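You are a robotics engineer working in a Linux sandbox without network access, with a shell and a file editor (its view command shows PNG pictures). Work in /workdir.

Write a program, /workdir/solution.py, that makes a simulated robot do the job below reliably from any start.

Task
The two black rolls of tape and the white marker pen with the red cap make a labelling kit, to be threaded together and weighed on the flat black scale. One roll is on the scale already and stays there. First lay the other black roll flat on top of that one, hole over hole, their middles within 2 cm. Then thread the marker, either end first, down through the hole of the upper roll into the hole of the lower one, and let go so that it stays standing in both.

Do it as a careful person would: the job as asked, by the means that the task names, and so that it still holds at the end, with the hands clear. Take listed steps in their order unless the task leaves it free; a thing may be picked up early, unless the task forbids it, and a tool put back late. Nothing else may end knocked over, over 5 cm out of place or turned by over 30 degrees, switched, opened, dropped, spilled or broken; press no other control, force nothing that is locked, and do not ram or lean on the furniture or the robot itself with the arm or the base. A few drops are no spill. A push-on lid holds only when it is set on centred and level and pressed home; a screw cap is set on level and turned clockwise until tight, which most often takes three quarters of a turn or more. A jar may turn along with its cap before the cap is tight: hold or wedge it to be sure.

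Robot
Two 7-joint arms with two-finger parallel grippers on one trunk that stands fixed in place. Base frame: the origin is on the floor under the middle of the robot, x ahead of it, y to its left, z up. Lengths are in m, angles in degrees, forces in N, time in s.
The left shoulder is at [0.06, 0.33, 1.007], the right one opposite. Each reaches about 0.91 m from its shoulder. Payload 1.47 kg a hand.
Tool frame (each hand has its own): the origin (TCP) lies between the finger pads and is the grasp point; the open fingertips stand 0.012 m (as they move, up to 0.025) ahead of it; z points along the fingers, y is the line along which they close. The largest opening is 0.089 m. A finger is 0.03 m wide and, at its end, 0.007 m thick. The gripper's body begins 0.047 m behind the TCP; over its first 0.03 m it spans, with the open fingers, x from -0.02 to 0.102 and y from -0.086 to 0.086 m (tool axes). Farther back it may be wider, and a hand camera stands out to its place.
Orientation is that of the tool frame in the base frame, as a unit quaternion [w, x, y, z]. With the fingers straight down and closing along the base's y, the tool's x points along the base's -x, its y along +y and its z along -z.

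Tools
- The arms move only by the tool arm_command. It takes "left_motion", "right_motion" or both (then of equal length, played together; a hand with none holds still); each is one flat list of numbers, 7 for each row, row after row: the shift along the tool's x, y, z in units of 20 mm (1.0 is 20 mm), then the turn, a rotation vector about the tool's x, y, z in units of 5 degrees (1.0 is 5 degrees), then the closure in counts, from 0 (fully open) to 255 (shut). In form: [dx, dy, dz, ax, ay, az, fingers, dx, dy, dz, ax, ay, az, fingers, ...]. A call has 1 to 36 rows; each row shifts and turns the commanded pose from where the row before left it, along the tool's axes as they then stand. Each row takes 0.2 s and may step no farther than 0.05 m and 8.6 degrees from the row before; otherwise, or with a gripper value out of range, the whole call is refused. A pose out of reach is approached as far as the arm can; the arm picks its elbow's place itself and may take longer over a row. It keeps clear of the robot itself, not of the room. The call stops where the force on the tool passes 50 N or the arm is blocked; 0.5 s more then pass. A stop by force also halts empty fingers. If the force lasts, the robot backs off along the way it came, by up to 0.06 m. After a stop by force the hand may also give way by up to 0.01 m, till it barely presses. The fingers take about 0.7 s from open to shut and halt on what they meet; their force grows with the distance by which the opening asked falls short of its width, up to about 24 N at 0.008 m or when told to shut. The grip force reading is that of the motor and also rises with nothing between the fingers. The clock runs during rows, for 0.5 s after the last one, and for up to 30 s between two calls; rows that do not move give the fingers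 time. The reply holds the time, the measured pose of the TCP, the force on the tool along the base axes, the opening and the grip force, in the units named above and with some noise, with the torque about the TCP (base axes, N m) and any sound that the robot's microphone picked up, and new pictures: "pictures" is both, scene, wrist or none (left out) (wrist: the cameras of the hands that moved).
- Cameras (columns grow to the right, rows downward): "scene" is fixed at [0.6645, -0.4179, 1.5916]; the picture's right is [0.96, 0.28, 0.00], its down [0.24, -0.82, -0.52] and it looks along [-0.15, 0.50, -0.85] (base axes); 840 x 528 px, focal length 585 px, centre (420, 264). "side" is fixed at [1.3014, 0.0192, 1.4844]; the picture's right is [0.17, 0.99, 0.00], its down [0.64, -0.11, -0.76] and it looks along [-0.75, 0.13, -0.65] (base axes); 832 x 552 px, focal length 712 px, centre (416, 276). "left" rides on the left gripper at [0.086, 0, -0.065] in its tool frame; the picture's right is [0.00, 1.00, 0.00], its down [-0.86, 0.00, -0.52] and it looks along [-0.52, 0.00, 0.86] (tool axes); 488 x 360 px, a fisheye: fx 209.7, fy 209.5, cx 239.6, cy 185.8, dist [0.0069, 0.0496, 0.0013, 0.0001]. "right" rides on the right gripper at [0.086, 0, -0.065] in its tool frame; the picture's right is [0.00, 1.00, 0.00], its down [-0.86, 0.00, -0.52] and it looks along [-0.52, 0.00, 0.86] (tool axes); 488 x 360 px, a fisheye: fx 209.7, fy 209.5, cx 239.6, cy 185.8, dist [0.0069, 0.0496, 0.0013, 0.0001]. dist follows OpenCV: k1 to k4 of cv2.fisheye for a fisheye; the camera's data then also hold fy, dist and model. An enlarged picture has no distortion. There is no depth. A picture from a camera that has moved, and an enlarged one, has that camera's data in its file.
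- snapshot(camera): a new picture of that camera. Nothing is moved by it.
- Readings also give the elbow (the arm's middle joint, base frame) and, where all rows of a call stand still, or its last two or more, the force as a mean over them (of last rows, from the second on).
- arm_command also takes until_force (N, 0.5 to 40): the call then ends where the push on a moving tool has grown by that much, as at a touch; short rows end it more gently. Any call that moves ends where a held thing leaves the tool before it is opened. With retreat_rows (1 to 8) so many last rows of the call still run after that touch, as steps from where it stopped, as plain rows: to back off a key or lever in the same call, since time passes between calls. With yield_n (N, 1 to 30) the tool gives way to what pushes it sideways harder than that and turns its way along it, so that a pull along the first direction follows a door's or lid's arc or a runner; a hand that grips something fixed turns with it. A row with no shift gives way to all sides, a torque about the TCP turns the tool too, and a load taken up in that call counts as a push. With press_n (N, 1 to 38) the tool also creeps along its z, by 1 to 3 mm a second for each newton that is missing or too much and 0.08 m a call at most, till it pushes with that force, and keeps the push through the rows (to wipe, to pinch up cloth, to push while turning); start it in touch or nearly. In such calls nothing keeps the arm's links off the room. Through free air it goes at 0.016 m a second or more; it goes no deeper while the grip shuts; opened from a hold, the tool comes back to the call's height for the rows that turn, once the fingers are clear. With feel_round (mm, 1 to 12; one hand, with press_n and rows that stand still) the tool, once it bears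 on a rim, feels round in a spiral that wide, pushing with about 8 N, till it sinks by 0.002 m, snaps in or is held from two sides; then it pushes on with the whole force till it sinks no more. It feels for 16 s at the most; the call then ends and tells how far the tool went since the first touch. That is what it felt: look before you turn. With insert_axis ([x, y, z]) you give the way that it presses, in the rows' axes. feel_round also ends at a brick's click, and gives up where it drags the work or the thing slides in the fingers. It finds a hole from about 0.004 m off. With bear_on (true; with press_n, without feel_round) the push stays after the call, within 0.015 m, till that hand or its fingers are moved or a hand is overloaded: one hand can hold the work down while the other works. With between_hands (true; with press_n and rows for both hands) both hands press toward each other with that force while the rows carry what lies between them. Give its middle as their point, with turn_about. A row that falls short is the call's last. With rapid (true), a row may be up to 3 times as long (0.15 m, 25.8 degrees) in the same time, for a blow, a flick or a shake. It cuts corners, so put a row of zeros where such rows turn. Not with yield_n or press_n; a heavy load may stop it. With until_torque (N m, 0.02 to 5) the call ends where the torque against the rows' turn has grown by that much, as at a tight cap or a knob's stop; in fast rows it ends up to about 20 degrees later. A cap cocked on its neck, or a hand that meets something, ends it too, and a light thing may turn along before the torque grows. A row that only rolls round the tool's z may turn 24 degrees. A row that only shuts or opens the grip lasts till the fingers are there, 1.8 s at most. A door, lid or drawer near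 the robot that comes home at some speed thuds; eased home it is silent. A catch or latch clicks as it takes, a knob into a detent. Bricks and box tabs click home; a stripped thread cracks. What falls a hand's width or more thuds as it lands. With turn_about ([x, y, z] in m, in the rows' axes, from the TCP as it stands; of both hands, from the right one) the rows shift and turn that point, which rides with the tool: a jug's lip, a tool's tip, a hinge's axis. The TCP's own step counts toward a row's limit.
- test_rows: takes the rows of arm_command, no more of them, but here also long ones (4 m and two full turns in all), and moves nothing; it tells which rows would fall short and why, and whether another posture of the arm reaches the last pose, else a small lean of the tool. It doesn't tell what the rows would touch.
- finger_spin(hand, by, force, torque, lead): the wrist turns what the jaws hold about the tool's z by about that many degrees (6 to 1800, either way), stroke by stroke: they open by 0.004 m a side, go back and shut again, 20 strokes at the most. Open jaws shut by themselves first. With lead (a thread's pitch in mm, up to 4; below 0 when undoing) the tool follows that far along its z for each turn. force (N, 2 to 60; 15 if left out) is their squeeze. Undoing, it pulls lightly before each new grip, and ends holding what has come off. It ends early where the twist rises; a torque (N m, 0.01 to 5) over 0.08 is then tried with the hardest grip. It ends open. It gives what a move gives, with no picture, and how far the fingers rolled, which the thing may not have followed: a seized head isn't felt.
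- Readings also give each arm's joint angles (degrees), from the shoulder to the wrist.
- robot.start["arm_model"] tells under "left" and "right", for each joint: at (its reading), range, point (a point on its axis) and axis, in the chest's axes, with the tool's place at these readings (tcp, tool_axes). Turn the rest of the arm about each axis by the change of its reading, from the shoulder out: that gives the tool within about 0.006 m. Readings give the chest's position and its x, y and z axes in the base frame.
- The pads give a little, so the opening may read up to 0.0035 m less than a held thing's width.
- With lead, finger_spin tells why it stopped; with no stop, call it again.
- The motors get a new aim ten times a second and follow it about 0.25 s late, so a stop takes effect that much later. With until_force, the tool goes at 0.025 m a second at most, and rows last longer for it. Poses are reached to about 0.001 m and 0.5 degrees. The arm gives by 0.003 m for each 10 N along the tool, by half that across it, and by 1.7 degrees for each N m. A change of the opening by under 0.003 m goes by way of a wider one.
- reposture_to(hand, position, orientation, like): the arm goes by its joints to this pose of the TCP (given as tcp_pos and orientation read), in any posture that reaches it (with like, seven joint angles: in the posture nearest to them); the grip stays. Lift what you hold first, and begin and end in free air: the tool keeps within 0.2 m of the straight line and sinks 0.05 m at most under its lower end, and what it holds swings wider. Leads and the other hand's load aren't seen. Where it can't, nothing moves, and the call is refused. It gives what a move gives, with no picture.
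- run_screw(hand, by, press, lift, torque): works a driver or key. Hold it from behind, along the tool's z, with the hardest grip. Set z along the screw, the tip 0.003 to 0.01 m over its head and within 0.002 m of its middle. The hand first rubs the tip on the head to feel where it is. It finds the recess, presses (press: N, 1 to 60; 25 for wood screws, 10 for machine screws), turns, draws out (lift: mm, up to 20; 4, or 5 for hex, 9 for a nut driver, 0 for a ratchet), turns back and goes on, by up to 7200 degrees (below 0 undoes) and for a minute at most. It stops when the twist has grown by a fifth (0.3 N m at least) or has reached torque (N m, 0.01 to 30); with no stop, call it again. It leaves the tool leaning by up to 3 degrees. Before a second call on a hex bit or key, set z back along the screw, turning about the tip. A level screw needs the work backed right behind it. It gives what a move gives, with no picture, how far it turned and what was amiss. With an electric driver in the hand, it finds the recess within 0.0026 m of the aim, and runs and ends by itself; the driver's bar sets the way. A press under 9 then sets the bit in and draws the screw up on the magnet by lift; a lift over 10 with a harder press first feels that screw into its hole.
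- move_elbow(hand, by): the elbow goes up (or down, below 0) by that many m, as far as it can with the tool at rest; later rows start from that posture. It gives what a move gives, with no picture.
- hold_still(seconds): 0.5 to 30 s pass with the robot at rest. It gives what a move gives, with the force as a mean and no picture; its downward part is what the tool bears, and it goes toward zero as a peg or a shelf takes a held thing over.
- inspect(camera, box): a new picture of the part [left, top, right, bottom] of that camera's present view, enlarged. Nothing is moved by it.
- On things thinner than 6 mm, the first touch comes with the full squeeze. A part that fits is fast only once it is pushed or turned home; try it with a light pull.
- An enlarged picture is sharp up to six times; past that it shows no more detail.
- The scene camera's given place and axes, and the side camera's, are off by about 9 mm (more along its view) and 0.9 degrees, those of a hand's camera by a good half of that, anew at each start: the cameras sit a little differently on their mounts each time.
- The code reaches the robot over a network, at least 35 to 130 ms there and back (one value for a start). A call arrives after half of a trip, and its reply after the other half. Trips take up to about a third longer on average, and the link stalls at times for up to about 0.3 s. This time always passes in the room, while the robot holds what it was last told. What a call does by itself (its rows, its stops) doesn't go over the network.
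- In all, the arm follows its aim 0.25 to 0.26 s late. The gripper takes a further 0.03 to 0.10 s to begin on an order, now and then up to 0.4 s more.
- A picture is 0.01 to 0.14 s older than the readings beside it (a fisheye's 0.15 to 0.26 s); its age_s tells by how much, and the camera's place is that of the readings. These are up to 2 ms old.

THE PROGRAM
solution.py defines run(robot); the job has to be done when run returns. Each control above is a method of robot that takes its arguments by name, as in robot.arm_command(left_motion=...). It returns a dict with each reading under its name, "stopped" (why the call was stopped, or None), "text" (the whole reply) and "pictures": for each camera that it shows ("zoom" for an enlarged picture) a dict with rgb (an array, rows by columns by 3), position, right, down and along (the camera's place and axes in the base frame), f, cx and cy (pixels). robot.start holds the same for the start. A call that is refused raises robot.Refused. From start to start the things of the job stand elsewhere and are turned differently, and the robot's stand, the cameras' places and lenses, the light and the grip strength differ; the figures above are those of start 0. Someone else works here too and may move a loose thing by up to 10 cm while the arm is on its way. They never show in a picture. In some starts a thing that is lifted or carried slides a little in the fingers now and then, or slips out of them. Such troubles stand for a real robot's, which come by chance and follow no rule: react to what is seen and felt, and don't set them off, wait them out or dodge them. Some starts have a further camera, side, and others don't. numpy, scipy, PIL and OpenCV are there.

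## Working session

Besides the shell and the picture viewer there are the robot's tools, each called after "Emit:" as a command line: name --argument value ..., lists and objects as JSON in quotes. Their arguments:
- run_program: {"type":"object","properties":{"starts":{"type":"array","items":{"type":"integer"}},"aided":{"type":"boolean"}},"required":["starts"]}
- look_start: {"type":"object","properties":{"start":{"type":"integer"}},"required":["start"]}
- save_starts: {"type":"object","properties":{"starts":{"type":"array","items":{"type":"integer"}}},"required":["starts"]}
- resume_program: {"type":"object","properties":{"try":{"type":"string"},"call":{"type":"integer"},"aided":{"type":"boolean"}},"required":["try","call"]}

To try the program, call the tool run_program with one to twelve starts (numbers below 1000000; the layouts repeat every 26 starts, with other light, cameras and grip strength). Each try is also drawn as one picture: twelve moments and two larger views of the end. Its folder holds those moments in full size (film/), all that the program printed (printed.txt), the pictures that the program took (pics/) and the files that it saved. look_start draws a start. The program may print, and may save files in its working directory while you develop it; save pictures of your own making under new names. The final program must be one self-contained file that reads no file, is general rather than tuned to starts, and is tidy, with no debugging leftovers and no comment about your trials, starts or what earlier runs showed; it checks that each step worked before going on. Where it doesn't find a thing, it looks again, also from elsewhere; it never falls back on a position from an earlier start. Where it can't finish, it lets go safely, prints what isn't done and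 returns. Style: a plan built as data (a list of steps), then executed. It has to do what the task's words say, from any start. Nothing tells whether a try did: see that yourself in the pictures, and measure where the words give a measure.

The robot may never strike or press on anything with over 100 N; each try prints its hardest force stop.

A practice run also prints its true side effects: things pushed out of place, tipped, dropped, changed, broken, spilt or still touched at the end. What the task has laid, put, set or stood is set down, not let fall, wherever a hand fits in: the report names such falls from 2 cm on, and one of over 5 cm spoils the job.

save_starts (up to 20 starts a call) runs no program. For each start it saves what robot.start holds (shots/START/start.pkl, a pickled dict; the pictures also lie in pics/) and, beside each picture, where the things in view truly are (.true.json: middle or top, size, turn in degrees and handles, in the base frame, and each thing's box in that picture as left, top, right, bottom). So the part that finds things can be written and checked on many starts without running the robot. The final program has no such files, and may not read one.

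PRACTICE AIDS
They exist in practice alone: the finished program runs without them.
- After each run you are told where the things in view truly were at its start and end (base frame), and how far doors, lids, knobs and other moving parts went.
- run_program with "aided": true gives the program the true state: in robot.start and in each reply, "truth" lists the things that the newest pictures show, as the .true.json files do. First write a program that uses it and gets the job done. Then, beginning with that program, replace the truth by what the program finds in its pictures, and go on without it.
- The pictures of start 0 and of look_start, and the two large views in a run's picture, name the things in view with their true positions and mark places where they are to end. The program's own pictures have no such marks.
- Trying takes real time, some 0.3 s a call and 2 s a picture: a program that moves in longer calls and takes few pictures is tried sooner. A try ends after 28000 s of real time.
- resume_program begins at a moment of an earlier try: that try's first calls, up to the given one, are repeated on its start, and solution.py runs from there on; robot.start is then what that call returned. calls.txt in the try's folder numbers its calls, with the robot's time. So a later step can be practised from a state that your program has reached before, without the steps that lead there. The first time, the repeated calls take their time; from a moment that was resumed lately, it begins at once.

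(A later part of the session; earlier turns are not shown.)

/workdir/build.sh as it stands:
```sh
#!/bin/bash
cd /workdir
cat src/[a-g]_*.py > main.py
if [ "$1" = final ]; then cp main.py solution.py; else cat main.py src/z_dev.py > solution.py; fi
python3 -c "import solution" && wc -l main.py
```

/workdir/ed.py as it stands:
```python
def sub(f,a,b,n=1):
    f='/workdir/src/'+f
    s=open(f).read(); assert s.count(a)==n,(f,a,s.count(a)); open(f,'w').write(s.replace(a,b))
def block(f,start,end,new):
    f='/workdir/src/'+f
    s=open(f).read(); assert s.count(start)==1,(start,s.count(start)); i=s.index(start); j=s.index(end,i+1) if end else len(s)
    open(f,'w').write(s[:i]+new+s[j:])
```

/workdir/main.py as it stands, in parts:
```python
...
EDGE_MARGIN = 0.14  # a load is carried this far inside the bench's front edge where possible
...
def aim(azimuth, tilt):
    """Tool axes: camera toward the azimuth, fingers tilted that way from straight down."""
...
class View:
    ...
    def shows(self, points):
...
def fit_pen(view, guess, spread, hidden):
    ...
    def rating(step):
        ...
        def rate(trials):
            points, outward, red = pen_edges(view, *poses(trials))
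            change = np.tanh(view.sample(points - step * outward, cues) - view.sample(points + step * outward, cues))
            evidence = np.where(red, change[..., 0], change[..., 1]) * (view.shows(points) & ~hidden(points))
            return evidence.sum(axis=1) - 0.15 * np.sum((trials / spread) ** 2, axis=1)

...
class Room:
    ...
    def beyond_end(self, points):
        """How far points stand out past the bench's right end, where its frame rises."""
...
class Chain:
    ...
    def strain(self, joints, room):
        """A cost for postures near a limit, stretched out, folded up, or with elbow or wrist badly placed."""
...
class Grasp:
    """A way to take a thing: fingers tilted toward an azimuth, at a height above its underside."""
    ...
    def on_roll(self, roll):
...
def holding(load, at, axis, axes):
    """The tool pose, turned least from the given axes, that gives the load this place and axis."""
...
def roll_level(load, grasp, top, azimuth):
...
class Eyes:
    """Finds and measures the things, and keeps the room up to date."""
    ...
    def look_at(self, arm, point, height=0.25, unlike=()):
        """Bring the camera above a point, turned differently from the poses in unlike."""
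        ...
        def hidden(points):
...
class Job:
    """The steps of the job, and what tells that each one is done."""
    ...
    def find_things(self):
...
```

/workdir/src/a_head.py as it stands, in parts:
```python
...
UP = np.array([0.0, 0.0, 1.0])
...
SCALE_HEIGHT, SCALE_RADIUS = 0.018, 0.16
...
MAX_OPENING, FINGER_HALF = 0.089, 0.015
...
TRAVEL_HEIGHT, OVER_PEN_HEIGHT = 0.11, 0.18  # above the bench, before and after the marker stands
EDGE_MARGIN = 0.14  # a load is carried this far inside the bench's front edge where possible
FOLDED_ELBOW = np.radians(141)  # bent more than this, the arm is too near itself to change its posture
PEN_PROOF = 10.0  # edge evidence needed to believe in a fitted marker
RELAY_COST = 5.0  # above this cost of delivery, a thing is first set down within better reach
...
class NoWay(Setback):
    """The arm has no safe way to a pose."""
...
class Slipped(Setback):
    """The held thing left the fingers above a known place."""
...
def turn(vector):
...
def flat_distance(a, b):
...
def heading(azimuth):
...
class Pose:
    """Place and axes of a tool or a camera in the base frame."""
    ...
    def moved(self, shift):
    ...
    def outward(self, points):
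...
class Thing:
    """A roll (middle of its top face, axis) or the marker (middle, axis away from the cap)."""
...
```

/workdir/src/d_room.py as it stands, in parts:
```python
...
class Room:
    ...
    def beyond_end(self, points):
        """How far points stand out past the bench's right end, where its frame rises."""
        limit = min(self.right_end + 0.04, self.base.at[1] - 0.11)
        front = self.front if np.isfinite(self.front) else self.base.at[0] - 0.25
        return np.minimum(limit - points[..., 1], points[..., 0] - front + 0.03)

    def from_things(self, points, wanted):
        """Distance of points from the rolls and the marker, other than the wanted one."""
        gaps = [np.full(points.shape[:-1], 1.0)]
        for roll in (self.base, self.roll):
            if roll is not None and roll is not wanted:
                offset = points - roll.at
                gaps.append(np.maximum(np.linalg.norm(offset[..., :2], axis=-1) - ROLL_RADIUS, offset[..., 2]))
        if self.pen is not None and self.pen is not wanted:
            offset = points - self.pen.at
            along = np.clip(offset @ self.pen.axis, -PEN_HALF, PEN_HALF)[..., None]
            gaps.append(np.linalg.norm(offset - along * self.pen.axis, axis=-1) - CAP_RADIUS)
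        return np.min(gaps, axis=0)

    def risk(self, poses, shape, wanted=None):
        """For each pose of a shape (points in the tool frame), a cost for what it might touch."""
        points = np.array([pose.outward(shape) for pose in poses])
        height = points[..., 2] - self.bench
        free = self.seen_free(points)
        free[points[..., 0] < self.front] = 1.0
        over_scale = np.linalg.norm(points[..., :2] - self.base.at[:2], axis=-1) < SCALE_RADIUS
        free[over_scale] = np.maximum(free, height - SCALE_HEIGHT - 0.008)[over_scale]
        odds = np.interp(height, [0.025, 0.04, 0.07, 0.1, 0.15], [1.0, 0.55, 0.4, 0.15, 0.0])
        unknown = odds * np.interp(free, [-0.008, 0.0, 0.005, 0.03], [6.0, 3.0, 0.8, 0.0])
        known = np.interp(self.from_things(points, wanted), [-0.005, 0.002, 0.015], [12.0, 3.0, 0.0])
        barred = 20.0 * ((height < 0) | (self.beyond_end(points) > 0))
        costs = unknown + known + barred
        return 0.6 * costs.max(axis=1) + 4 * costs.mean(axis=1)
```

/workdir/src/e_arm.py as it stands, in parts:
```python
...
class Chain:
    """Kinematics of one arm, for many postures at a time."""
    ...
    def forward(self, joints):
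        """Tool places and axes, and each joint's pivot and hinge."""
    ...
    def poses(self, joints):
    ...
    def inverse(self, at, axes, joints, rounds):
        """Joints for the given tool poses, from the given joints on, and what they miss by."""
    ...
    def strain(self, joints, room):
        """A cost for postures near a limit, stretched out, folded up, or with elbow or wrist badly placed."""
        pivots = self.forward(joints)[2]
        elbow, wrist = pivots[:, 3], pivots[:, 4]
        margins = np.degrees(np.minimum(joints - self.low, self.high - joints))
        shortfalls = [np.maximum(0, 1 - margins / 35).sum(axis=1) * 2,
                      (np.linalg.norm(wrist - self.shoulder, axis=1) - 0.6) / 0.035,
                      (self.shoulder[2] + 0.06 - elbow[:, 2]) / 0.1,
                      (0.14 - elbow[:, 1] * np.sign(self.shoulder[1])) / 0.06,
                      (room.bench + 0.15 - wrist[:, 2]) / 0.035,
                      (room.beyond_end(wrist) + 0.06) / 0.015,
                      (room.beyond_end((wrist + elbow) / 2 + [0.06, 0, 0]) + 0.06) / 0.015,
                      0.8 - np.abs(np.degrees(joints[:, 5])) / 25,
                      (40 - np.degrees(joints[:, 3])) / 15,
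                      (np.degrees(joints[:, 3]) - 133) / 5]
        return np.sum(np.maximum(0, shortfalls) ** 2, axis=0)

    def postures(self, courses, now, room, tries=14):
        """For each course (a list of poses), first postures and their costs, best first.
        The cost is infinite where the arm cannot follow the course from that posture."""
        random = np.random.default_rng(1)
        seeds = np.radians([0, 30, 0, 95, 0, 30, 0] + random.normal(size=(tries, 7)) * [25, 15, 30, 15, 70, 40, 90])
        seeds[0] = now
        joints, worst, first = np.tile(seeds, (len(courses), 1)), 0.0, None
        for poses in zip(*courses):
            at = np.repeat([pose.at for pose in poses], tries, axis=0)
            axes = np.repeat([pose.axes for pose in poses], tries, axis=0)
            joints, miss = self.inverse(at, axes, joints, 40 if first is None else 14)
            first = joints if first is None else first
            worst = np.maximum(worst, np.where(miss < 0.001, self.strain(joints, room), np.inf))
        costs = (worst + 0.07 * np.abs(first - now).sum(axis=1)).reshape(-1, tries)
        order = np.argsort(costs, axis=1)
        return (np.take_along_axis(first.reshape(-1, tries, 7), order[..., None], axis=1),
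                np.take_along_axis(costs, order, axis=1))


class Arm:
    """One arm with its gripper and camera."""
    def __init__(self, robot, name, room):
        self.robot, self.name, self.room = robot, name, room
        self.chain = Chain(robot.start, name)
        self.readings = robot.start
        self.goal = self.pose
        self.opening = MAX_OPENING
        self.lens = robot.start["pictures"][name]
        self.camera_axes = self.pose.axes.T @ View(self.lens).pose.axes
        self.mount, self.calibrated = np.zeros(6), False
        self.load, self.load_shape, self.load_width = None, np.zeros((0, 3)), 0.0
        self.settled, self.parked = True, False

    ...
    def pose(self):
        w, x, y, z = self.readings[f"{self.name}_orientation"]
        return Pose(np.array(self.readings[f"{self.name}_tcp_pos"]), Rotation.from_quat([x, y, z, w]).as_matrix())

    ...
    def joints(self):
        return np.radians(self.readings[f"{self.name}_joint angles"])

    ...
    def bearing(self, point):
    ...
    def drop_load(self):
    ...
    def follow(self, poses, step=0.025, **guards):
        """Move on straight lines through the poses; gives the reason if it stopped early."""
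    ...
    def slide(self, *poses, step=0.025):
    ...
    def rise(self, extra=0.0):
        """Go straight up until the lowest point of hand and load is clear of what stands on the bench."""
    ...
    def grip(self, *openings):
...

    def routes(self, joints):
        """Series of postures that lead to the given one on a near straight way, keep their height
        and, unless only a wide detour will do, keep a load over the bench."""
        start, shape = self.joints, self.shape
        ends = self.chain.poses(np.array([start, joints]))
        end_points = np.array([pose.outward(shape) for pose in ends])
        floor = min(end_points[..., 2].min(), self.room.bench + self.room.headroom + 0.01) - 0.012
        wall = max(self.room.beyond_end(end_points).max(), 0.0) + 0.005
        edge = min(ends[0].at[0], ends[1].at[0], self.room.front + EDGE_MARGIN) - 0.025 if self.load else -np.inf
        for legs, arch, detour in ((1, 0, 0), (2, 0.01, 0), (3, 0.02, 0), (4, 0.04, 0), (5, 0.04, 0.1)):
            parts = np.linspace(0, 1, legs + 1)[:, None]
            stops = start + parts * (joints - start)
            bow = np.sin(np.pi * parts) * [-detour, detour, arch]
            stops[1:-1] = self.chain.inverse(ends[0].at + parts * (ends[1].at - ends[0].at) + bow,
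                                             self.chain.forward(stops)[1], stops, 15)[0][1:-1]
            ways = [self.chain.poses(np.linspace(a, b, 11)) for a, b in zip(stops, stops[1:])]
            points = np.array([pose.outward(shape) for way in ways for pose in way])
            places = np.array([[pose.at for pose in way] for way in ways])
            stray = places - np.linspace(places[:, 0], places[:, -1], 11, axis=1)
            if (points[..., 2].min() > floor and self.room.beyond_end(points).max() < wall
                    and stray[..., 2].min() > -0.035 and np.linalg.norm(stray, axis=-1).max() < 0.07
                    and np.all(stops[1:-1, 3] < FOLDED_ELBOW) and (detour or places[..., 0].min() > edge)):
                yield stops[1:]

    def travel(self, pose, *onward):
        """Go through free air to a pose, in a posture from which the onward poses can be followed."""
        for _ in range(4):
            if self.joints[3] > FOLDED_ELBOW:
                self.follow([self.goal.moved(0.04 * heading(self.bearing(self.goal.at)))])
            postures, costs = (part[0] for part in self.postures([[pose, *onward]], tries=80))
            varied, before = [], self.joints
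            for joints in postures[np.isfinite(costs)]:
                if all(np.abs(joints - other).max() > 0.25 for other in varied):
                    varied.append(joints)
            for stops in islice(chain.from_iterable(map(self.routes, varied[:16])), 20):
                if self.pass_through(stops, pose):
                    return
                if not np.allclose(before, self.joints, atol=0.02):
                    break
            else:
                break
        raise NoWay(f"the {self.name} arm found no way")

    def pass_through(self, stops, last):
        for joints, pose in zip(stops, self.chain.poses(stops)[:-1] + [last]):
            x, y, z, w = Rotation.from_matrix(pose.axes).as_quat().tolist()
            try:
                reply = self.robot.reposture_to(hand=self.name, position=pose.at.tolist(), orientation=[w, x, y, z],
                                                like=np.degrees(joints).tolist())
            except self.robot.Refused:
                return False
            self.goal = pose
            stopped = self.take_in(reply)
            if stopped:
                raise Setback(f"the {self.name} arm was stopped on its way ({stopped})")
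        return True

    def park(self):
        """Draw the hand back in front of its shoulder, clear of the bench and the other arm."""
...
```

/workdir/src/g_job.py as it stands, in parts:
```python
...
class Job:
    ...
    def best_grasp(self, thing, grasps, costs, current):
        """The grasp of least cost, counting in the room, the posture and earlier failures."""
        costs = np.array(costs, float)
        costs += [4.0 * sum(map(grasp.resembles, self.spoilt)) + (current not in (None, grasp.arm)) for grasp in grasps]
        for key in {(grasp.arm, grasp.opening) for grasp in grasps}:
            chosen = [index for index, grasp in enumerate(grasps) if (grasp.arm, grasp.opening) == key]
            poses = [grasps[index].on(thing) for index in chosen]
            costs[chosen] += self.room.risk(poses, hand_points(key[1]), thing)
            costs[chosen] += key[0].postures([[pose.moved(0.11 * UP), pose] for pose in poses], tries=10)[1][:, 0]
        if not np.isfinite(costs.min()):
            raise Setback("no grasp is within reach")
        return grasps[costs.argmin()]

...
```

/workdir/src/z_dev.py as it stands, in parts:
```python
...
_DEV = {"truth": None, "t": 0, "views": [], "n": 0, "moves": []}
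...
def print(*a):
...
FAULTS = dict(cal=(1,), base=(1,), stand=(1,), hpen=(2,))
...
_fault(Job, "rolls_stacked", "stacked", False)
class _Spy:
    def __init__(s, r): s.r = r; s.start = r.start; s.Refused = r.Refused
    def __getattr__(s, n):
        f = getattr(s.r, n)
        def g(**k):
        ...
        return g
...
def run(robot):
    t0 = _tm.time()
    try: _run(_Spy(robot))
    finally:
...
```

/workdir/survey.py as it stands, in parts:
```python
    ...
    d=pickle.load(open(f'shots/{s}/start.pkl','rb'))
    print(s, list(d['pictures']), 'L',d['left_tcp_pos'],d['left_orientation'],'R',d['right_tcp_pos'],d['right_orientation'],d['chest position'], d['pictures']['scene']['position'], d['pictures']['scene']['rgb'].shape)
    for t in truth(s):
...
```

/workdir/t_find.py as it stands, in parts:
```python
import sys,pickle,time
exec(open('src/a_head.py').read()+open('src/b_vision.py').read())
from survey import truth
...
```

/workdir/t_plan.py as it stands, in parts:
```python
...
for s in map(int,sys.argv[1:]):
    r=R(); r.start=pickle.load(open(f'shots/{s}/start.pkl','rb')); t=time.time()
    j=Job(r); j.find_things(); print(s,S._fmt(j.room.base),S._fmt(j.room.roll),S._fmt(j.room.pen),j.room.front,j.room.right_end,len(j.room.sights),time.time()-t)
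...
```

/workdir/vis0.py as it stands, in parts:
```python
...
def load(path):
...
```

```bash
cd /workdir && cp main.py tmp/main_before_router.py && python3 - <<'E'
from ed import *
sub('c_fit.py','''            evidence = np.where(red, change[..., 0], change[..., 1]) * (view.shows(points) & ~hidden(points))
''','''            white = np.maximum(change[..., 1], -0.7 * change[..., 1])  # in shade it is darker than a pale wall
            evidence = np.where(red, change[..., 0], white) * (view.shows(points) & ~hidden(points))
''')
sub('a_head.py','PEN_PROOF = 10.0','PEN_PROOF = 17.0')
sub('e_arm.py','''                      0.8 - np.abs''','''                      (np.abs(np.degrees(joints[:, 0])) - 85) / 35,
                      0.8 - np.abs''')
sub('e_arm.py','''    def postures(self, courses, now, room, tries=14):''','''    def hub(self, joints):
        """A posture akin to the given one, with the upper arm upright and the hand hanging high in
        front of it. All hubs have the same place, so the arm can change between them on the spot."""
        twist, inward = (joints[0] - joints[2]) / 2, -np.sign(self.shoulder[1]) * np.radians(8)
        roll = np.clip(joints[6] + joints[4] * np.cos(joints[5]), -2.6, 2.6)
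        return np.array([inward + twist, 0.0, inward - twist, np.radians(110), 0.0, np.radians(70), roll])

    def postures(self, courses, now, room, tries=14):''')
sub('e_arm.py','def routes(self, joints):','def routes(self, start, joints):')
sub('e_arm.py','''        """Series of postures that lead to the given one on a near straight way, keep their height
''','''        """Series of postures that lead from one to another on a near straight way, keep their height
''')
sub('e_arm.py','start, shape = self.joints, self.shape','shape = self.shape')
block('e_arm.py','    def travel(self, pose, *onward):','    def pass_through','''    def hub_routes(self, start, joints):
        """Series of postures that change the arm's whole posture on the way, by way of its hubs."""
        out, back = self.chain.hub(start), self.chain.hub(joints)
        for first, last in zip(self.routes(start, out), self.routes(back, joints)):
            yield np.vstack([first, np.linspace(out, back, 2 + int(np.abs(back - out).max() / 1.6))[1:], last])

    def travel(self, pose, *onward):
        """Go through free air to a pose, in a posture from which the onward poses can be followed."""
        for _ in range(4):
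            if self.joints[3] > FOLDED_ELBOW:
                self.follow([self.goal.moved(0.04 * heading(self.bearing(self.goal.at)))])
            start, options = self.joints, []
            for joints, cost in zip(*(part[0] for part in self.postures([[pose, *onward]], tries=80))):
                if np.isfinite(cost) and all(np.abs(joints - other).max() > 0.25 for _, _, other in options):
                    options += [(cost, self.routes, joints), (cost + 1.5, self.hub_routes, joints)]
            options = sorted(options[:32], key=lambda option: option[0])
            for stops in islice(chain.from_iterable(way(start, joints) for _, way, joints in options), 24):
                if self.pass_through(stops, pose):
                    return
                if not np.allclose(start, self.joints, atol=0.02):
                    break
            else:
                break
        raise NoWay(f"the {self.name} arm found no way")

''')
E
./build.sh; cat > t_route.py <<'E'
import sys,pickle,time
from multiprocessing import Pool
exec(open(sys.argv[1]).read())
from survey import truth
class Fake:
    Refused=RuntimeError
    def __init__(s,start): s.start=start; s.state={k:v for k,v in start.items() if k!='pictures'}; s.ch={h:Chain(start,h) for h in ('left','right')}; s.legs=0; s.path=0; s.top=0
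    def put(s,h,q,pose):
        x,y,z,w=Rotation.from_matrix(pose.axes).as_quat()
        s.state=dict(s.state,**{h+'_joint angles':np.degrees(q),h+'_tcp_pos':pose.at,h+'_orientation':[w,x,y,z],'stopped':None}); return s.state
    def reposture_to(s,hand,position,orientation,like):
        w,x,y,z=orientation; s.legs+=1; s.path+=np.abs(np.array(like)-s.state[hand+'_joint angles']).max()
        return s.put(hand,np.radians(like),Pose(np.array(position),Rotation.from_quat([x,y,z,w]).as_matrix()))
    def arm_command(s,**k):
        h='left' if 'left_motion' in k else 'right'; q=np.radians(s.state[h+'_joint angles'])[None]
        w,x,y,z=s.state[h+'_orientation']; P=Pose(np.array(s.state[h+'_tcp_pos']),Rotation.from_quat([x,y,z,w]).as_matrix())
        for r in np.reshape(k[h+'_motion'],(-1,7)):
            P=Pose(P.outward(r[:3]*0.02),P.axes@turn(np.radians(r[3:6]*5))); q,_=s.ch[h].inverse(P.at[None],P.axes[None],q,8)
        return s.put(h,q[0],P)
def job(sn):
    r=Fake(pickle.load(open(f'shots/{sn}/start.pkl','rb'))); j=Job(r); j.find_things(); R=j.room; rng=np.random.default_rng(sn); fails=[]; n=0; hubs=[0]; q1=[]
    if hasattr(Arm,'hub_routes'):
        for a in j.arms:
            def hr(s,g,a=a):
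                for x in Arm.hub_routes(a,s,g): hubs[0]+=1; yield x
            a.hub_routes=hr
    for a in j.arms:
        things=[t for t in (R.base,R.roll,R.pen) if flat_distance(t.at,a.chain.shoulder)<0.75]
        for k in range(6):
            try:
                if rng.random()<0.35 or not things: n+=1; what='park'; a.parked=False; a.park()
                if not things: break
                t=things[rng.integers(len(things))]; poses=[]
                for h in ((0.3,0.21,0.21,0.21) if rng.random()<0.4 else (0.25,)):
                    n+=1; what='look'; j.eyes.look_at(a,t.at,h,poses); poses.append(a.pose); q1.append(abs(np.degrees(a.joints[0])))
                if t is not R.base:
                    what='grasp'
                    for _ in range(6):
                        g=Grasp(a,a.bearing(t.at)+rng.uniform(-180,180),rng.choice([15,35,45]),0.05,0.002); p=g.on_roll(Thing(t.at,UP))
                        if a.postures([[p.moved(.11*UP),p]])[1][0,0]<3:
                            n+=1; a.travel(p.moved(.11*UP),p); a.slide(p); break
            except Setback as e: fails.append((sn,a.name,what,np.degrees(a.joints).round().astype(int).tolist()))
    return n,fails,r.legs,r.path,hubs[0],max(q1)
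with Pool(2) as p: X=p.map(job,range(int(sys.argv[2]),int(sys.argv[3])))
F=sum((x[1] for x in X),[]); n=sum(x[0] for x in X)
print(n,'travels',len(F),'fails; legs/travel %.2f, deg/travel %.0f, hubs %d'%(sum(x[2] for x in X)/n,sum(x[3] for x in X)/n,sum(x[4] for x in X)),'max q1',np.sort([x[5] for x in X])[-6:].round())
for f in F[:14]: print(f)
E
export OMP_NUM_THREADS=1 OPENBLAS_NUM_THREADS=1; time python3 t_route.py tmp/main_before_router.py 0 20;  time python3 t_route.py main.py 0 20
```

```text
1613 main.py
771 travels 1 fails; legs/travel 1.39, deg/travel 97, hubs 0 max q1 [118. 124. 124. 130. 135. 167.]
(17, 'right', 'look', [-124, -52, 97, 103, -99, -57, 122])
773 travels 0 fails; legs/travel 1.39, deg/travel 97, hubs 1 max q1 [88. 90. 91. 93. 93. 94.]
real	4m6.565s
user	7m11.854s
sys	0m4.041s

real	3m38.750s
user	6m37.360s
sys	0m3.177s
```

```bash
cd /workdir && cat > t_route2.py <<'E'
import sys
src=open('t_route.py').read().split('def job(sn)')[0]; exec(src)
def job(sn):
    r=Fake(pickle.load(open(f'shots/{sn}/start.pkl','rb'))); j=Job(r); j.find_things(); R=j.room; rng=np.random.default_rng(sn); fails=[]; n=0
    for a in j.arms:
        things=[t for t in (R.base,R.roll,R.pen) if flat_distance(t.at,a.chain.shoulder)<0.75]
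        for k in range(7 if things else 0):
            t=things[rng.integers(len(things))]
            P=Pose(t.at+0.12*UP,aim(a.bearing(t.at)+rng.uniform(-150,150),rng.choice([-45,5,20,45])))
            seeds=rng.uniform(a.chain.low,a.chain.high,(200,7)); q,miss=a.chain.inverse(np.tile(P.at,(200,1)),np.tile(P.axes,(200,1,1)),seeds,60)
            ok=np.flatnonzero((miss<1e-3)&(a.chain.strain(q,R)<6))
            if not len(ok): continue
            a.readings=r.put(a.name,q[rng.choice(ok)],P); a.goal=a.pose; q0=np.degrees(a.joints).round().astype(int).tolist(); n+=1
            try:
                if rng.random()<0.3: a.parked=False; a.park()
                else: j.eyes.look_at(a,things[rng.integers(len(things))].at)
            except Setback as e: fails.append((sn,a.name,str(e),q0,P.at.round(2).tolist()))
    return n,fails,r.legs
with Pool(2) as p: X=p.map(job,range(int(sys.argv[2]),int(sys.argv[3])))
F=sum((x[1] for x in X),[]); n=sum(x[0] for x in X)
print(n,'travels',len(F),'fails; legs/travel %.2f'%(sum(x[2] for x in X)/n))
for f in F[:8]: print(f)
E
export OMP_NUM_THREADS=1 OPENBLAS_NUM_THREADS=1; time python3 t_route2.py tmp/main_before_router.py 0 26 | head -1;  time python3 t_route2.py main.py 0 26
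```

```text
293 travels 10 fails; legs/travel 1.67
293 travels 6 fails; legs/travel 1.97
(5, 'left', 'the left camera cannot get a view', [141, -63, -139, 61, -169, -55, -87], [0.65, 0.35, 0.86])
(5, 'left', 'the left arm found no way', [64, 53, -46, 84, 169, -34, -104], [0.63, 0.16, 0.85])
(9, 'left', 'the left arm found no way', [3, 64, 58, 61, 124, -80, -66], [0.56, 0.12, 0.85])
(9, 'left', 'the left arm found no way', [0, 72, 74, 59, 110, -89, -48], [0.56, 0.12, 0.85])
(13, 'left', 'the left arm found no way', [148, -62, -101, 100, 97, -79, -77], [0.57, 0.28, 0.86])
(14, 'left', 'the left arm found no way', [-101, -56, 134, 80, 169, -52, -86], [0.52, 0.06, 0.86])
real	2m49.030s
user	5m14.040s
sys	0m4.650s

real	2m51.811s
user	5m15.585s
sys	0m4.669s
```

```bash
cd /workdir && sed -n '/def hub_routes/,/def pass_through/p' src/e_arm.py && grep -n "^FAULTS" src/z_dev.py && grep -n "PEN_PROOF =" src/a_head.py
```

```text
    def hub_routes(self, start, joints):
        """Series of postures that change the arm's whole posture on the way, by way of its hubs."""
        out, back = self.chain.hub(start), self.chain.hub(joints)
        for first, last in zip(self.routes(start, out), self.routes(back, joints)):
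            yield np.vstack([first, np.linspace(out, back, 2 + int(np.abs(back - out).max() / 1.6))[1:], last])

    def travel(self, pose, *onward):
        """Go through free air to a pose, in a posture from which the onward poses can be followed."""
        for _ in range(4):
            if self.joints[3] > FOLDED_ELBOW:
                self.follow([self.goal.moved(0.04 * heading(self.bearing(self.goal.at)))])
            start, options = self.joints, []
            for joints, cost in zip(*(part[0] for part in self.postures([[pose, *onward]], tries=80))):
                if np.isfinite(cost) and all(np.abs(joints - other).max() > 0.25 for _, _, other in options):
                    options += [(cost, self.routes, joints), (cost + 1.5, self.hub_routes, joints)]
            options = sorted(options[:32], key=lambda option: option[0])
            for stops in islice(chain.from_iterable(way(start, joints) for _, way, joints in options), 24):
                if self.pass_through(stops, pose):
                    return
                if not np.allclose(start, self.joints, atol=0.02):
                    break
            else:
                break
        raise NoWay(f"the {self.name} arm found no way")

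    def pass_through(self, stops, last):
55:FAULTS = dict(cal=(1,), base=(1,), stand=(1,), hpen=(2,))
35:PEN_PROOF = 17.0  # edge evidence needed to believe in a fitted marker
```

```bash
cd /workdir && python3 - <<'E'
from ed import *
sub('e_arm.py','''            else:
                break
        raise NoWay(f"the {self.name} arm found no way")''','''            else:
                if not options or self.goal.at[2] > self.room.bench + 0.24:
                    break
                self.follow([self.goal.moved(0.06 * UP)])
        raise NoWay(f"the {self.name} arm found no way")''')
sub('e_arm.py','''        for _ in range(4):
            if self.joints[3] > FOLDED''','''        for _ in range(6):
            if self.joints[3] > FOLDED''')
E
./build.sh; export OMP_NUM_THREADS=1 OPENBLAS_NUM_THREADS=1; time python3 t_route2.py main.py 5 15
```

```text
1615 main.py
116 travels 5 fails; legs/travel 1.91
(5, 'left', 'the left arm found no way', [64, 53, -46, 84, 169, -34, -104], [0.63, 0.16, 0.85])
(9, 'left', 'the left arm found no way', [3, 64, 58, 61, 124, -80, -66], [0.56, 0.12, 0.85])
(9, 'left', 'the left arm found no way', [0, 72, 74, 59, 110, -89, -48], [0.56, 0.12, 0.85])
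(13, 'left', 'the left arm found no way', [148, -62, -101, 100, 97, -79, -77], [0.57, 0.28, 0.86])
(14, 'left', 'the left arm found no way', [-101, -56, 134, 80, 169, -52, -86], [0.52, 0.06, 0.86])
real	1m40.089s
user	2m46.247s
sys	0m2.026s
```

```bash
cd /workdir && cat > t_route3.py <<'E'
import sys
src=open('t_route.py').read().split('def job(sn)')[0]; exec(src)
np.set_printoptions(suppress=True,precision=3,linewidth=170)
for sn,h,q in ((5,'left',[64, 53, -46, 84, 169, -34, -104]),(9,'left',[3, 64, 58, 61, 124, -80, -66]),(13,'left',[148, -62, -101, 100, 97, -79, -77])):
    r=Fake(pickle.load(open(f'shots/{sn}/start.pkl','rb'))); j=Job(r); j.find_things(); a=[x for x in j.arms if x.name==h][0]
    q=np.radians(q); a.readings=r.put(h,q,a.chain.poses(q[None])[0]); a.goal=a.pose
    try: a.park(); print('ok')
    except Setback as e: print(e)
    q=a.joints; hub=a.chain.hub(q); print(np.degrees(q).round(),a.pose.at,np.degrees(hub).round(),len(list(a.routes(q,hub))))
    print(np.array([p.at for p in a.chain.poses(np.linspace(q,hub,6))]).tolist().__repr__()[:0], np.array([p.at for p in a.chain.poses(np.linspace(q,hub,6))]).T)
    P=Pose(a.chain.shoulder+[.3,.2,.03],aim(0,0)); Q,c=a.postures([[P]],tries=80); print(np.degrees(Q[0,:2]).round(),c[0,:2],[len(list(a.routes(a.chain.hub(g),g))) for g in Q[0,:5]])
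E
python3 t_route3.py main.py
```

```text
the left arm found no way
[  60.   42.  -45.   74.  167.  -49. -114.] [0.627 0.16  0.989] [ 45.   0. -61. 110.   0.  70.  -5.] 0
 [[0.627 0.731 0.775 0.76  0.675 0.518]
 [0.16  0.25  0.278 0.294 0.351 0.461]
 [0.989 1.124 1.205 1.184 1.092 1.009]]
[[  59.   61. -126.  124.   46.   99.  -78.]
 [  77.   43. -130.  126.   32.   86.  -64.]] [0.559 0.58 ] [5, 5, 5, 5, 5]
the left arm found no way
[ 17.  62.  52.  26. 130. -89. -82.] [0.558 0.114 0.984] [-25.   0.   9. 110.   0.  70. -81.] 0
 [[0.594 0.765 0.833 0.82  0.733 0.518]
 [0.087 0.179 0.209 0.204 0.29  0.461]
 [0.977 1.098 1.249 1.259 1.128 1.009]]
[[  59.   61. -126.  124.   46.  100.  -78.]
 [ -82.  -31.   38.  127.   19.   79.  -52.]] [0.725 0.752] [5, 5, 5, 5, 5]
the left arm found no way
[150. -54. -94.  85. 107. -89. -89.] [0.567 0.275 0.987] [ 114.    0. -130.  110.    0.   70.  -88.] 0
 [[0.568 0.711 0.777 0.764 0.684 0.518]
 [0.274 0.315 0.311 0.286 0.33  0.462]
 [0.987 1.062 1.163 1.17  1.081 1.009]]
[[  79.   42. -130.  126.   30.   85.  -63.]
 [  77.   43. -130.  126.   32.   86.  -64.]] [0.636 0.637] [5, 5, 5, 5, 5]
```

```bash
cd /workdir && python3 - <<'E'
from ed import *
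block('e_arm.py','    def hub(self, joints):','    def postures(self, courses, now','''    @staticmethod
    def raised(joints):
        """A posture with the same wrist, the upper arm upright and the forearm ahead, a little inward.
        There the shoulder can twist on the spot and the wrist has room to turn."""
        twist, inward = (joints[0] - joints[2]) / 2, np.radians(9)
        return np.array([inward + twist, 0.0, inward - twist, np.radians(115), *joints[4:]])

''')
block('e_arm.py','    def routes(self, start, joints):','    def travel(self','''    def safe(self, stops):
        """Whether a series of postures keeps its height, stays off the frame and is near straight between stops."""
        ways = [self.chain.poses(np.linspace(a, b, 11)) for a, b in zip(stops, stops[1:])]
        shape, room = self.shape, self.room
        points = np.array([pose.outward(shape) for way in ways for pose in way])
        places = np.array([[pose.at for pose in way] for way in ways])
        stray = places - np.linspace(places[:, 0], places[:, -1], 11, axis=1)
        floor = min(points[[0, -1], :, 2].min(), room.bench + room.headroom + 0.01) - 0.012
        wall = max(room.beyond_end(points[[0, -1]]).max(), 0.0) + 0.005
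        return (points[..., 2].min() > floor and room.beyond_end(points).max() < wall
                and stray[..., 2].min() > -0.035 and np.linalg.norm(stray, axis=-1).max() < 0.07
                and np.all(stops[1:-1, 3] < FOLDED_ELBOW))

    def straight_routes(self, start, joints):
        """Series of postures from one to another along a near straight line."""
        first, last = self.chain.forward(np.array([start, joints]))[0]
        for legs, arch, detour in ((1, 0, 0), (2, 0.01, 0), (3, 0.02, 0), (4, 0.04, 0), (5, 0.04, 0.1)):
            parts = np.linspace(0, 1, legs + 1)[:, None]
            stops = start + parts * (joints - start)
            line = first + parts * (last - first) + np.sin(np.pi * parts) * [-detour, detour, arch]
            stops[1:-1] = self.chain.inverse(line, self.chain.forward(stops)[1], stops, 15)[0][1:-1]
            if detour or self.load is None or self.over_bench(stops):
                yield stops

    def over_bench(self, stops):
        ahead = self.chain.forward(np.vstack([np.linspace(a, b, 6) for a, b in zip(stops, stops[1:])]))[0][:, 0]
        return ahead.min() > min(ahead[0], ahead[-1], self.room.front + EDGE_MARGIN) - 0.025

    def raised_routes(self, start, joints):
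        """A series of postures from one to another by way of the raised arm."""
        corners = [start, self.chain.raised(start), self.chain.raised(joints), joints]
        yield np.vstack([start] + [np.linspace(a, b, 2 + int(np.abs(b - a).max() / 0.8))[1:]
                                   for a, b in zip(corners, corners[1:])])

''')
sub('e_arm.py','(cost, self.routes, joints), (cost + 1.5, self.hub_routes, joints)','(cost, self.straight_routes, joints), (cost + 2, self.raised_routes, joints)')
sub('e_arm.py','''            options = sorted(options[:32], key=lambda option: option[0])
            for stops in islice(chain.from_iterable(way(start, joints) for _, way, joints in options), 24):
                if self.pass_through(stops, pose):''','''            options = sorted(options[:32], key=lambda option: option[0])
            routes = chain.from_iterable(way(start, joints) for _, way, joints in options)
            for stops in islice(filter(self.safe, routes), 24):
                if self.pass_through(stops[1:], pose):''')
E
./build.sh; sed -i "s/hasattr(Arm,'hub_routes')/hasattr(Arm,'raised_routes')/; s/Arm.hub_routes(a,s,g)/Arm.raised_routes(a,s,g)/; s/a.hub_routes=hr/a.raised_routes=hr/" t_route.py; export OMP_NUM_THREADS=1 OPENBLAS_NUM_THREADS=1; time python3 t_route2.py main.py 0 33
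```

```text
1620 main.py
370 travels 1 fails; legs/travel 2.31
(28, 'left', 'the left camera cannot get a view', [-128, -45, -169, 80, -58, 69, 118], [0.51, -0.15, 0.85])
real	3m46.814s
user	6m37.202s
sys	0m6.207s
```

```bash
cd /workdir && python3 - <<'E'
from ed import *
sub('z_dev.py','class _Spy:','''_sr, _tv = Arm.straight_routes, Arm.travel
def _travel(self, *a):
    _DEV["tv"] = _DEV.get("tv", 0) + 1
    _DEV["noroute"] = _DEV["tv"] in FAULTS.get("route", ()) or (self.load is not None and "loaded" in FAULTS)
    return _tv(self, *a)
Arm.travel = _travel
Arm.straight_routes = lambda self, *a: iter(()) if _DEV.get("noroute") else _sr(self, *a)
_cs = Job.check_stack
def _check_stack(self, arm):
    _cs(self, arm); _DEV["cs"] = _DEV.get("cs", 0) + 1
    if _DEV["cs"] in FAULTS.get("stack", ()): print("  Setback INJECTED stack"); self.roll_measured = False
Job.check_stack = _check_stack
class _Spy:''')
E
sed -i 's/^FAULTS = .*/FAULTS = dict(cal=(1,), stand=(1,), hroll=(2,), spots=(1,), stack=(2,), route=(3, 7, 8), loaded=1)/' src/z_dev.py; ./build.sh
```

```text
1620 main.py
```

Emit:
run_program --starts '[28,34,49]' --aided true

```text
start 28: the program ran to its end; ended at 349 s after 222 calls; force stops 0; side effects: none; picture: runs/012_start28/film.png
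truly, at the start (base frame, m): insulating tape middle [0.685, 0.181, 0.729], turned 121.0 degrees; insulating tape middle [0.668, -0.345, 0.747], turned -90.0 degrees; marker pen middle [0.517, -0.122, 0.729], turned 115.0 degrees; kitchen scale tare button middle [0.564, -0.4, 0.739], slid to -0.0 (shut 0.0, open 0.002); kitchen scale middle [0.65, -0.345, 0.729], turned -90.0 degrees
truly, at the end (base frame, m): insulating tape middle [0.669, -0.347, 0.766], turned 30.0 degrees; insulating tape middle [0.67, -0.345, 0.747], turned -90.0 degrees; marker pen middle [0.668, -0.343, 0.805], turned -10.0 degrees; kitchen scale tare button middle [0.564, -0.4, 0.739], slid to -0.0 (shut 0.0, open 0.002); kitchen scale middle [0.65, -0.345, 0.729], turned -90.0 degrees; paint brush middle [0.535, 0.78, 0.728], turned -86.0 degrees
truly, parts that move: kitchen scale tare button slides from 0 (shut) to 2 (open) mm: -0 at the start, -0 to -0 on the way, -0 at the end; right near clamp jaw slides from 0 (shut) to 60 (open) mm: 0.3 at the start, 0.3 to 0.3 on the way, 0.3 at the end; black stop button slides from 0 (shut) to 5 (open) mm: -0 at the start, -0 to -0 on the way, -0 at the end; green start button slides from 0 (shut) to 5 (open) mm: -0 at the start, -0 to -0 on the way, -0 at the end; red emergency stop slides from 0 (shut) to 8 (open) mm: 0 at the start, 0 to 0 on the way, 0 at the end; station selector turns from 0 (shut) to 120 (open) degrees: 60 at the start, 60 to 60 on the way, 60 at the end; left near clamp jaw slides from 0 (shut) to 60 (open) mm: 0.3 at the start, 0.3 to 0.3 on the way, 0.3 at the end; speed dial turns from 0 (shut) to 120 (open) degrees: 60 at the start, 60 to 60 on the way, 60 at the end
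  Setback INJECTED cal 1
  Setback: fault
  Setback INJECTED hroll 2
  Setback: fault
  Setback INJECTED spots 1
  Setback: the pen has been moved
  Setback INJECTED stack
  Setback: the rolls are no longer hole over hole
  Setback INJECTED stand 1
   pen T([0.6681, -0.3434, 0.8066] ax[-0.006, 0.011, 1.0] s24.37) lean 1
Done: the marker stands in both rolls on the scale.
real 528 s, cpu 69 s, calls 222

start 34: the program ran to its end; ended at 389 s after 252 calls; force stops 0; side effects: none; picture: runs/012_start34/film.png
truly, at the start (base frame, m): insulating tape middle [0.642, 0.308, 0.729], turned -38.0 degrees; insulating tape middle [0.668, -0.117, 0.747], turned -90.0 degrees; marker pen middle [0.533, 0.103, 0.729], turned -134.0 degrees; kitchen scale tare button middle [0.564, -0.172, 0.739], slid to -0.0 (shut 0.0, open 0.002); kitchen scale middle [0.65, -0.117, 0.729], turned -90.0 degrees; number five board carrier middle [0.815, 0.083, 0.733], turned 0.0 degrees
truly, at the end (base frame, m): insulating tape middle [0.669, -0.117, 0.766], turned -59.0 degrees; insulating tape middle [0.668, -0.117, 0.747], turned -90.0 degrees; marker pen middle [0.669, -0.115, 0.805], turned -22.0 degrees; kitchen scale tare button middle [0.564, -0.172, 0.739], slid to -0.0 (shut 0.0, open 0.002); paint brush middle [0.535, 0.78, 0.728], turned -86.0 degrees
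truly, parts that move: kitchen scale tare button slides from 0 (shut) to 2 (open) mm: -0 at the start, -0 to -0 on the way, -0 at the end; black stop button slides from 0 (shut) to 5 (open) mm: -0 at the start, -0 to -0 on the way, -0 at the end; right near clamp jaw slides from 0 (shut) to 60 (open) mm: 0.3 at the start, 0.3 to 0.3 on the way, 0.3 at the end; green start button slides from 0 (shut) to 5 (open) mm: -0 at the start, -0 to -0 on the way, -0 at the end; red emergency stop slides from 0 (shut) to 8 (open) mm: 0 at the start, 0 to 0 on the way, 0 at the end; station selector turns from 0 (shut) to 120 (open) degrees: 60 at the start, 60 to 60 on the way, 60 at the end; speed dial turns from 0 (shut) to 120 (open) degrees: 60 at the start, 60 to 60 on the way, 60 at the end; direction switch turns from 0 (shut) to 90 (open) degrees: 90 at the start, 90 to 90 on the way, 90 at the end
  Setback INJECTED cal 1
  Setback: fault
  Setback: the roll has been moved
  Setback INJECTED hroll 2
  Setback: fault
  Setback INJECTED spots 1
  Setback INJECTED stack
  Setback: the rolls are no longer hole over hole
  Setback INJECTED stand 1
   pen T([0.6668, -0.1171, 0.8051] ax[-0.012, 0.004, 1.0] s30.07) lean 1
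Done: the marker stands in both rolls on the scale.
real 576 s, cpu 83 s, calls 252

start 49: the program ran to its end; ended at 356 s after 235 calls; force stops 0; side effects: none; picture: runs/012_start49/film.png
truly, at the start (base frame, m): insulating tape middle [0.589, 0.207, 0.729], turned -53.0 degrees; insulating tape middle [0.668, -0.215, 0.747], turned -90.0 degrees; marker pen middle [0.56, 0.072, 0.729], turned 140.0 degrees; kitchen scale tare button middle [0.564, -0.27, 0.739], slid to -0.0 (shut 0.0, open 0.002); kitchen scale middle [0.65, -0.215, 0.729], turned -90.0 degrees; black stop button middle [0.8, 0.23, 0.779], slid to -0.0 (shut 0.0, open 0.005); green start button middle [0.8, 0.29, 0.779], slid to -0.0 (shut 0.0, open 0.005); station selector middle [0.8, 0.355, 0.784], turned to 60.0 degrees (shut 0.0, open 120.0); speed dial middle [0.8, 0.425, 0.784], turned to 60.0 degrees (shut 0.0, open 120.0); red emergency stop middle [0.895, 0.235, 0.799], slid to 0.0 (shut 0.0, open 0.008); number five board carrier middle [0.815, -0.015, 0.733], turned 0.0 degrees; direction switch middle [0.8, 0.495, 0.784], turned to 90.0 degrees (shut 0.0, open 90.0)
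truly, at the end (base frame, m): insulating tape middle [0.605, -0.188, 0.766], turned -51.0 degrees; insulating tape middle [0.605, -0.188, 0.747], turned -87.0 degrees; marker pen middle [0.606, -0.186, 0.805], turned -30.0 degrees; kitchen scale tare button middle [0.564, -0.27, 0.739], slid to -0.0 (shut 0.0, open 0.002); paint brush middle [0.535, 0.78, 0.728], turned -86.0 degrees; kitchen scale middle [0.65, -0.215, 0.729], turned -90.0 degrees
truly, parts that move: kitchen scale tare button slides from 0 (shut) to 2 (open) mm: -0 at the start, -0 to -0 on the way, -0 at the end; black stop button slides from 0 (shut) to 5 (open) mm: -0 at the start, -0 to -0 on the way, -0 at the end; green start button slides from 0 (shut) to 5 (open) mm: -0 at the start, -0 to -0 on the way, -0 at the end; station selector turns from 0 (shut) to 120 (open) degrees: 60 at the start, 60 to 60 on the way, 60 at the end; speed dial turns from 0 (shut) to 120 (open) degrees: 60 at the start, 60 to 60 on the way, 60 at the end; red emergency stop slides from 0 (shut) to 8 (open) mm: 0 at the start, 0 to 0 on the way, 0 at the end; direction switch turns from 0 (shut) to 90 (open) degrees: 90 at the start, 90 to 90 on the way, 90 at the end; right near clamp jaw slides from 0 (shut) to 60 (open) mm: 0.3 at the start, 0.3 to 0.3 on the way, 0.3 at the end
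  Setback INJECTED cal 1
  Setback: fault
  Setback: a roll is not where it was
  Setback INJECTED hroll 2
  Setback: fault
  Setback INJECTED spots 1
  Setback INJECTED stack
  Setback: the rolls are no longer hole over hole
  Setback INJECTED stand 1
   pen T([0.6039, -0.1866, 0.8069] ax[-0.018, 0.007, 1.0] s36.93) lean 1
Done: the marker stands in both rolls on the scale.
real 554 s, cpu 81 s, calls 235
```

```bash
cd /workdir && python3 - <<'E'
from ed import *
import pickle
sub('g_job.py','if not np.isfinite(costs.min()):','if not np.isfinite(costs).any():')
block('d_room.py','''        limit = min(self.right_end''','''    def from_things''','''        if self.base is None:
            return np.minimum(-SHOULDER_ROOM - points[..., 1], points[..., 0] - SHOULDER_ROOM)
        limit = min(self.right_end + 0.04, self.base.at[1] - 0.11)
        front = self.front if np.isfinite(self.front) else self.base.at[0] - 0.25
        return np.minimum(limit - points[..., 1], points[..., 0] - front + 0.03)

''')
sub('d_room.py','''        over_scale = np.linalg.norm(points[..., :2] - self.base.at[:2], axis=-1) < SCALE_RADIUS
        free[over_scale] = np.maximum(free, height - SCALE_HEIGHT - 0.008)[over_scale]
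''','''        if self.base is not None:
            over_scale = np.linalg.norm(points[..., :2] - self.base.at[:2], axis=-1) < SCALE_RADIUS
            free[over_scale] = np.maximum(free, height - SCALE_HEIGHT - 0.008)[over_scale]
''')
sub('a_head.py','EDGE_MARGIN =','''SHOULDER_ROOM = 0.42  # until the bench has been seen, the hands go no farther out to the right than this
EDGE_MARGIN =''')
key=lambda s: tuple(pickle.load(open(f'shots/{s}/start.pkl','rb'))['left_tcp_pos'])
cases={5:dict(droproll=(0.0,0.042),noside=1),12:dict(droproll=(0.0,0.088)),14:dict(droppen=(0.0,0.085,90),noside=1),19:dict(droppen=(-0.01,0.05,80)),21:dict(blind=1,droppen=(0.0,0.052,0)),25:dict(droproll=(-0.066,0.0),noside=1)}
sub('z_dev.py','class _Spy:','''CASES = %r
def _fall(self, arm, pose):
    arm.slide(arm.goal.moved(0.02 * UP), pose, step=0.015); arm.drop_load(); arm.grip(MAX_OPENING); print("  Setback INJECTED fall"); raise Slipped(arm.pose.at)
_br = Job.bring_roll
def _bring_roll(self, g):
    az = _br(self, g); d = FAULTS.pop("droproll", None)
    if d: _fall(self, g.arm, roll_level(g.arm.load, g, self.room.base.at + [*d, 0.03], az))
    return az
Job.bring_roll = _bring_roll
_bp = Job.bring_pen
def _bring_pen(self, g):
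    d = FAULTS.pop("droppen", None)
    if d:
        a = g.arm; a.rise(0.02); C = [holding(a.load, self.room.base.at + [d[0], d[1], 0.05], g.end * heading(z), aim(z, g.tilt)) for z in (d[2], d[2] + 180)]
        P = C[a.postures([[p] for p in C])[1][:, 0].argmin()]; a.travel(P.moved(0.06 * UP), P); _fall(self, a, P)
    return _bp(self, g)
Job.bring_pen = _bring_pen
_fv = Eyes.fixed_views
Eyes.fixed_views = lambda self: [] if "blind" in FAULTS and self.room.base is None else _fv(self)
class _Spy:''' % {key(s):v for s,v in cases.items()})
sub('z_dev.py','''    t0 = _tm.time()
''','''    t0 = _tm.time(); FAULTS.update(CASES.get(tuple(robot.start["left_tcp_pos"]), {}))
    if "noside" in FAULTS: robot.start["pictures"].pop("side")
    if "blind" in FAULTS:
        for p in robot.start["pictures"].values(): p["rgb"] = p["rgb"] * 0
''')
E
sed -i 's/^FAULTS = .*/FAULTS = dict()/' src/z_dev.py; ./build.sh
```

```text
1624 main.py
```

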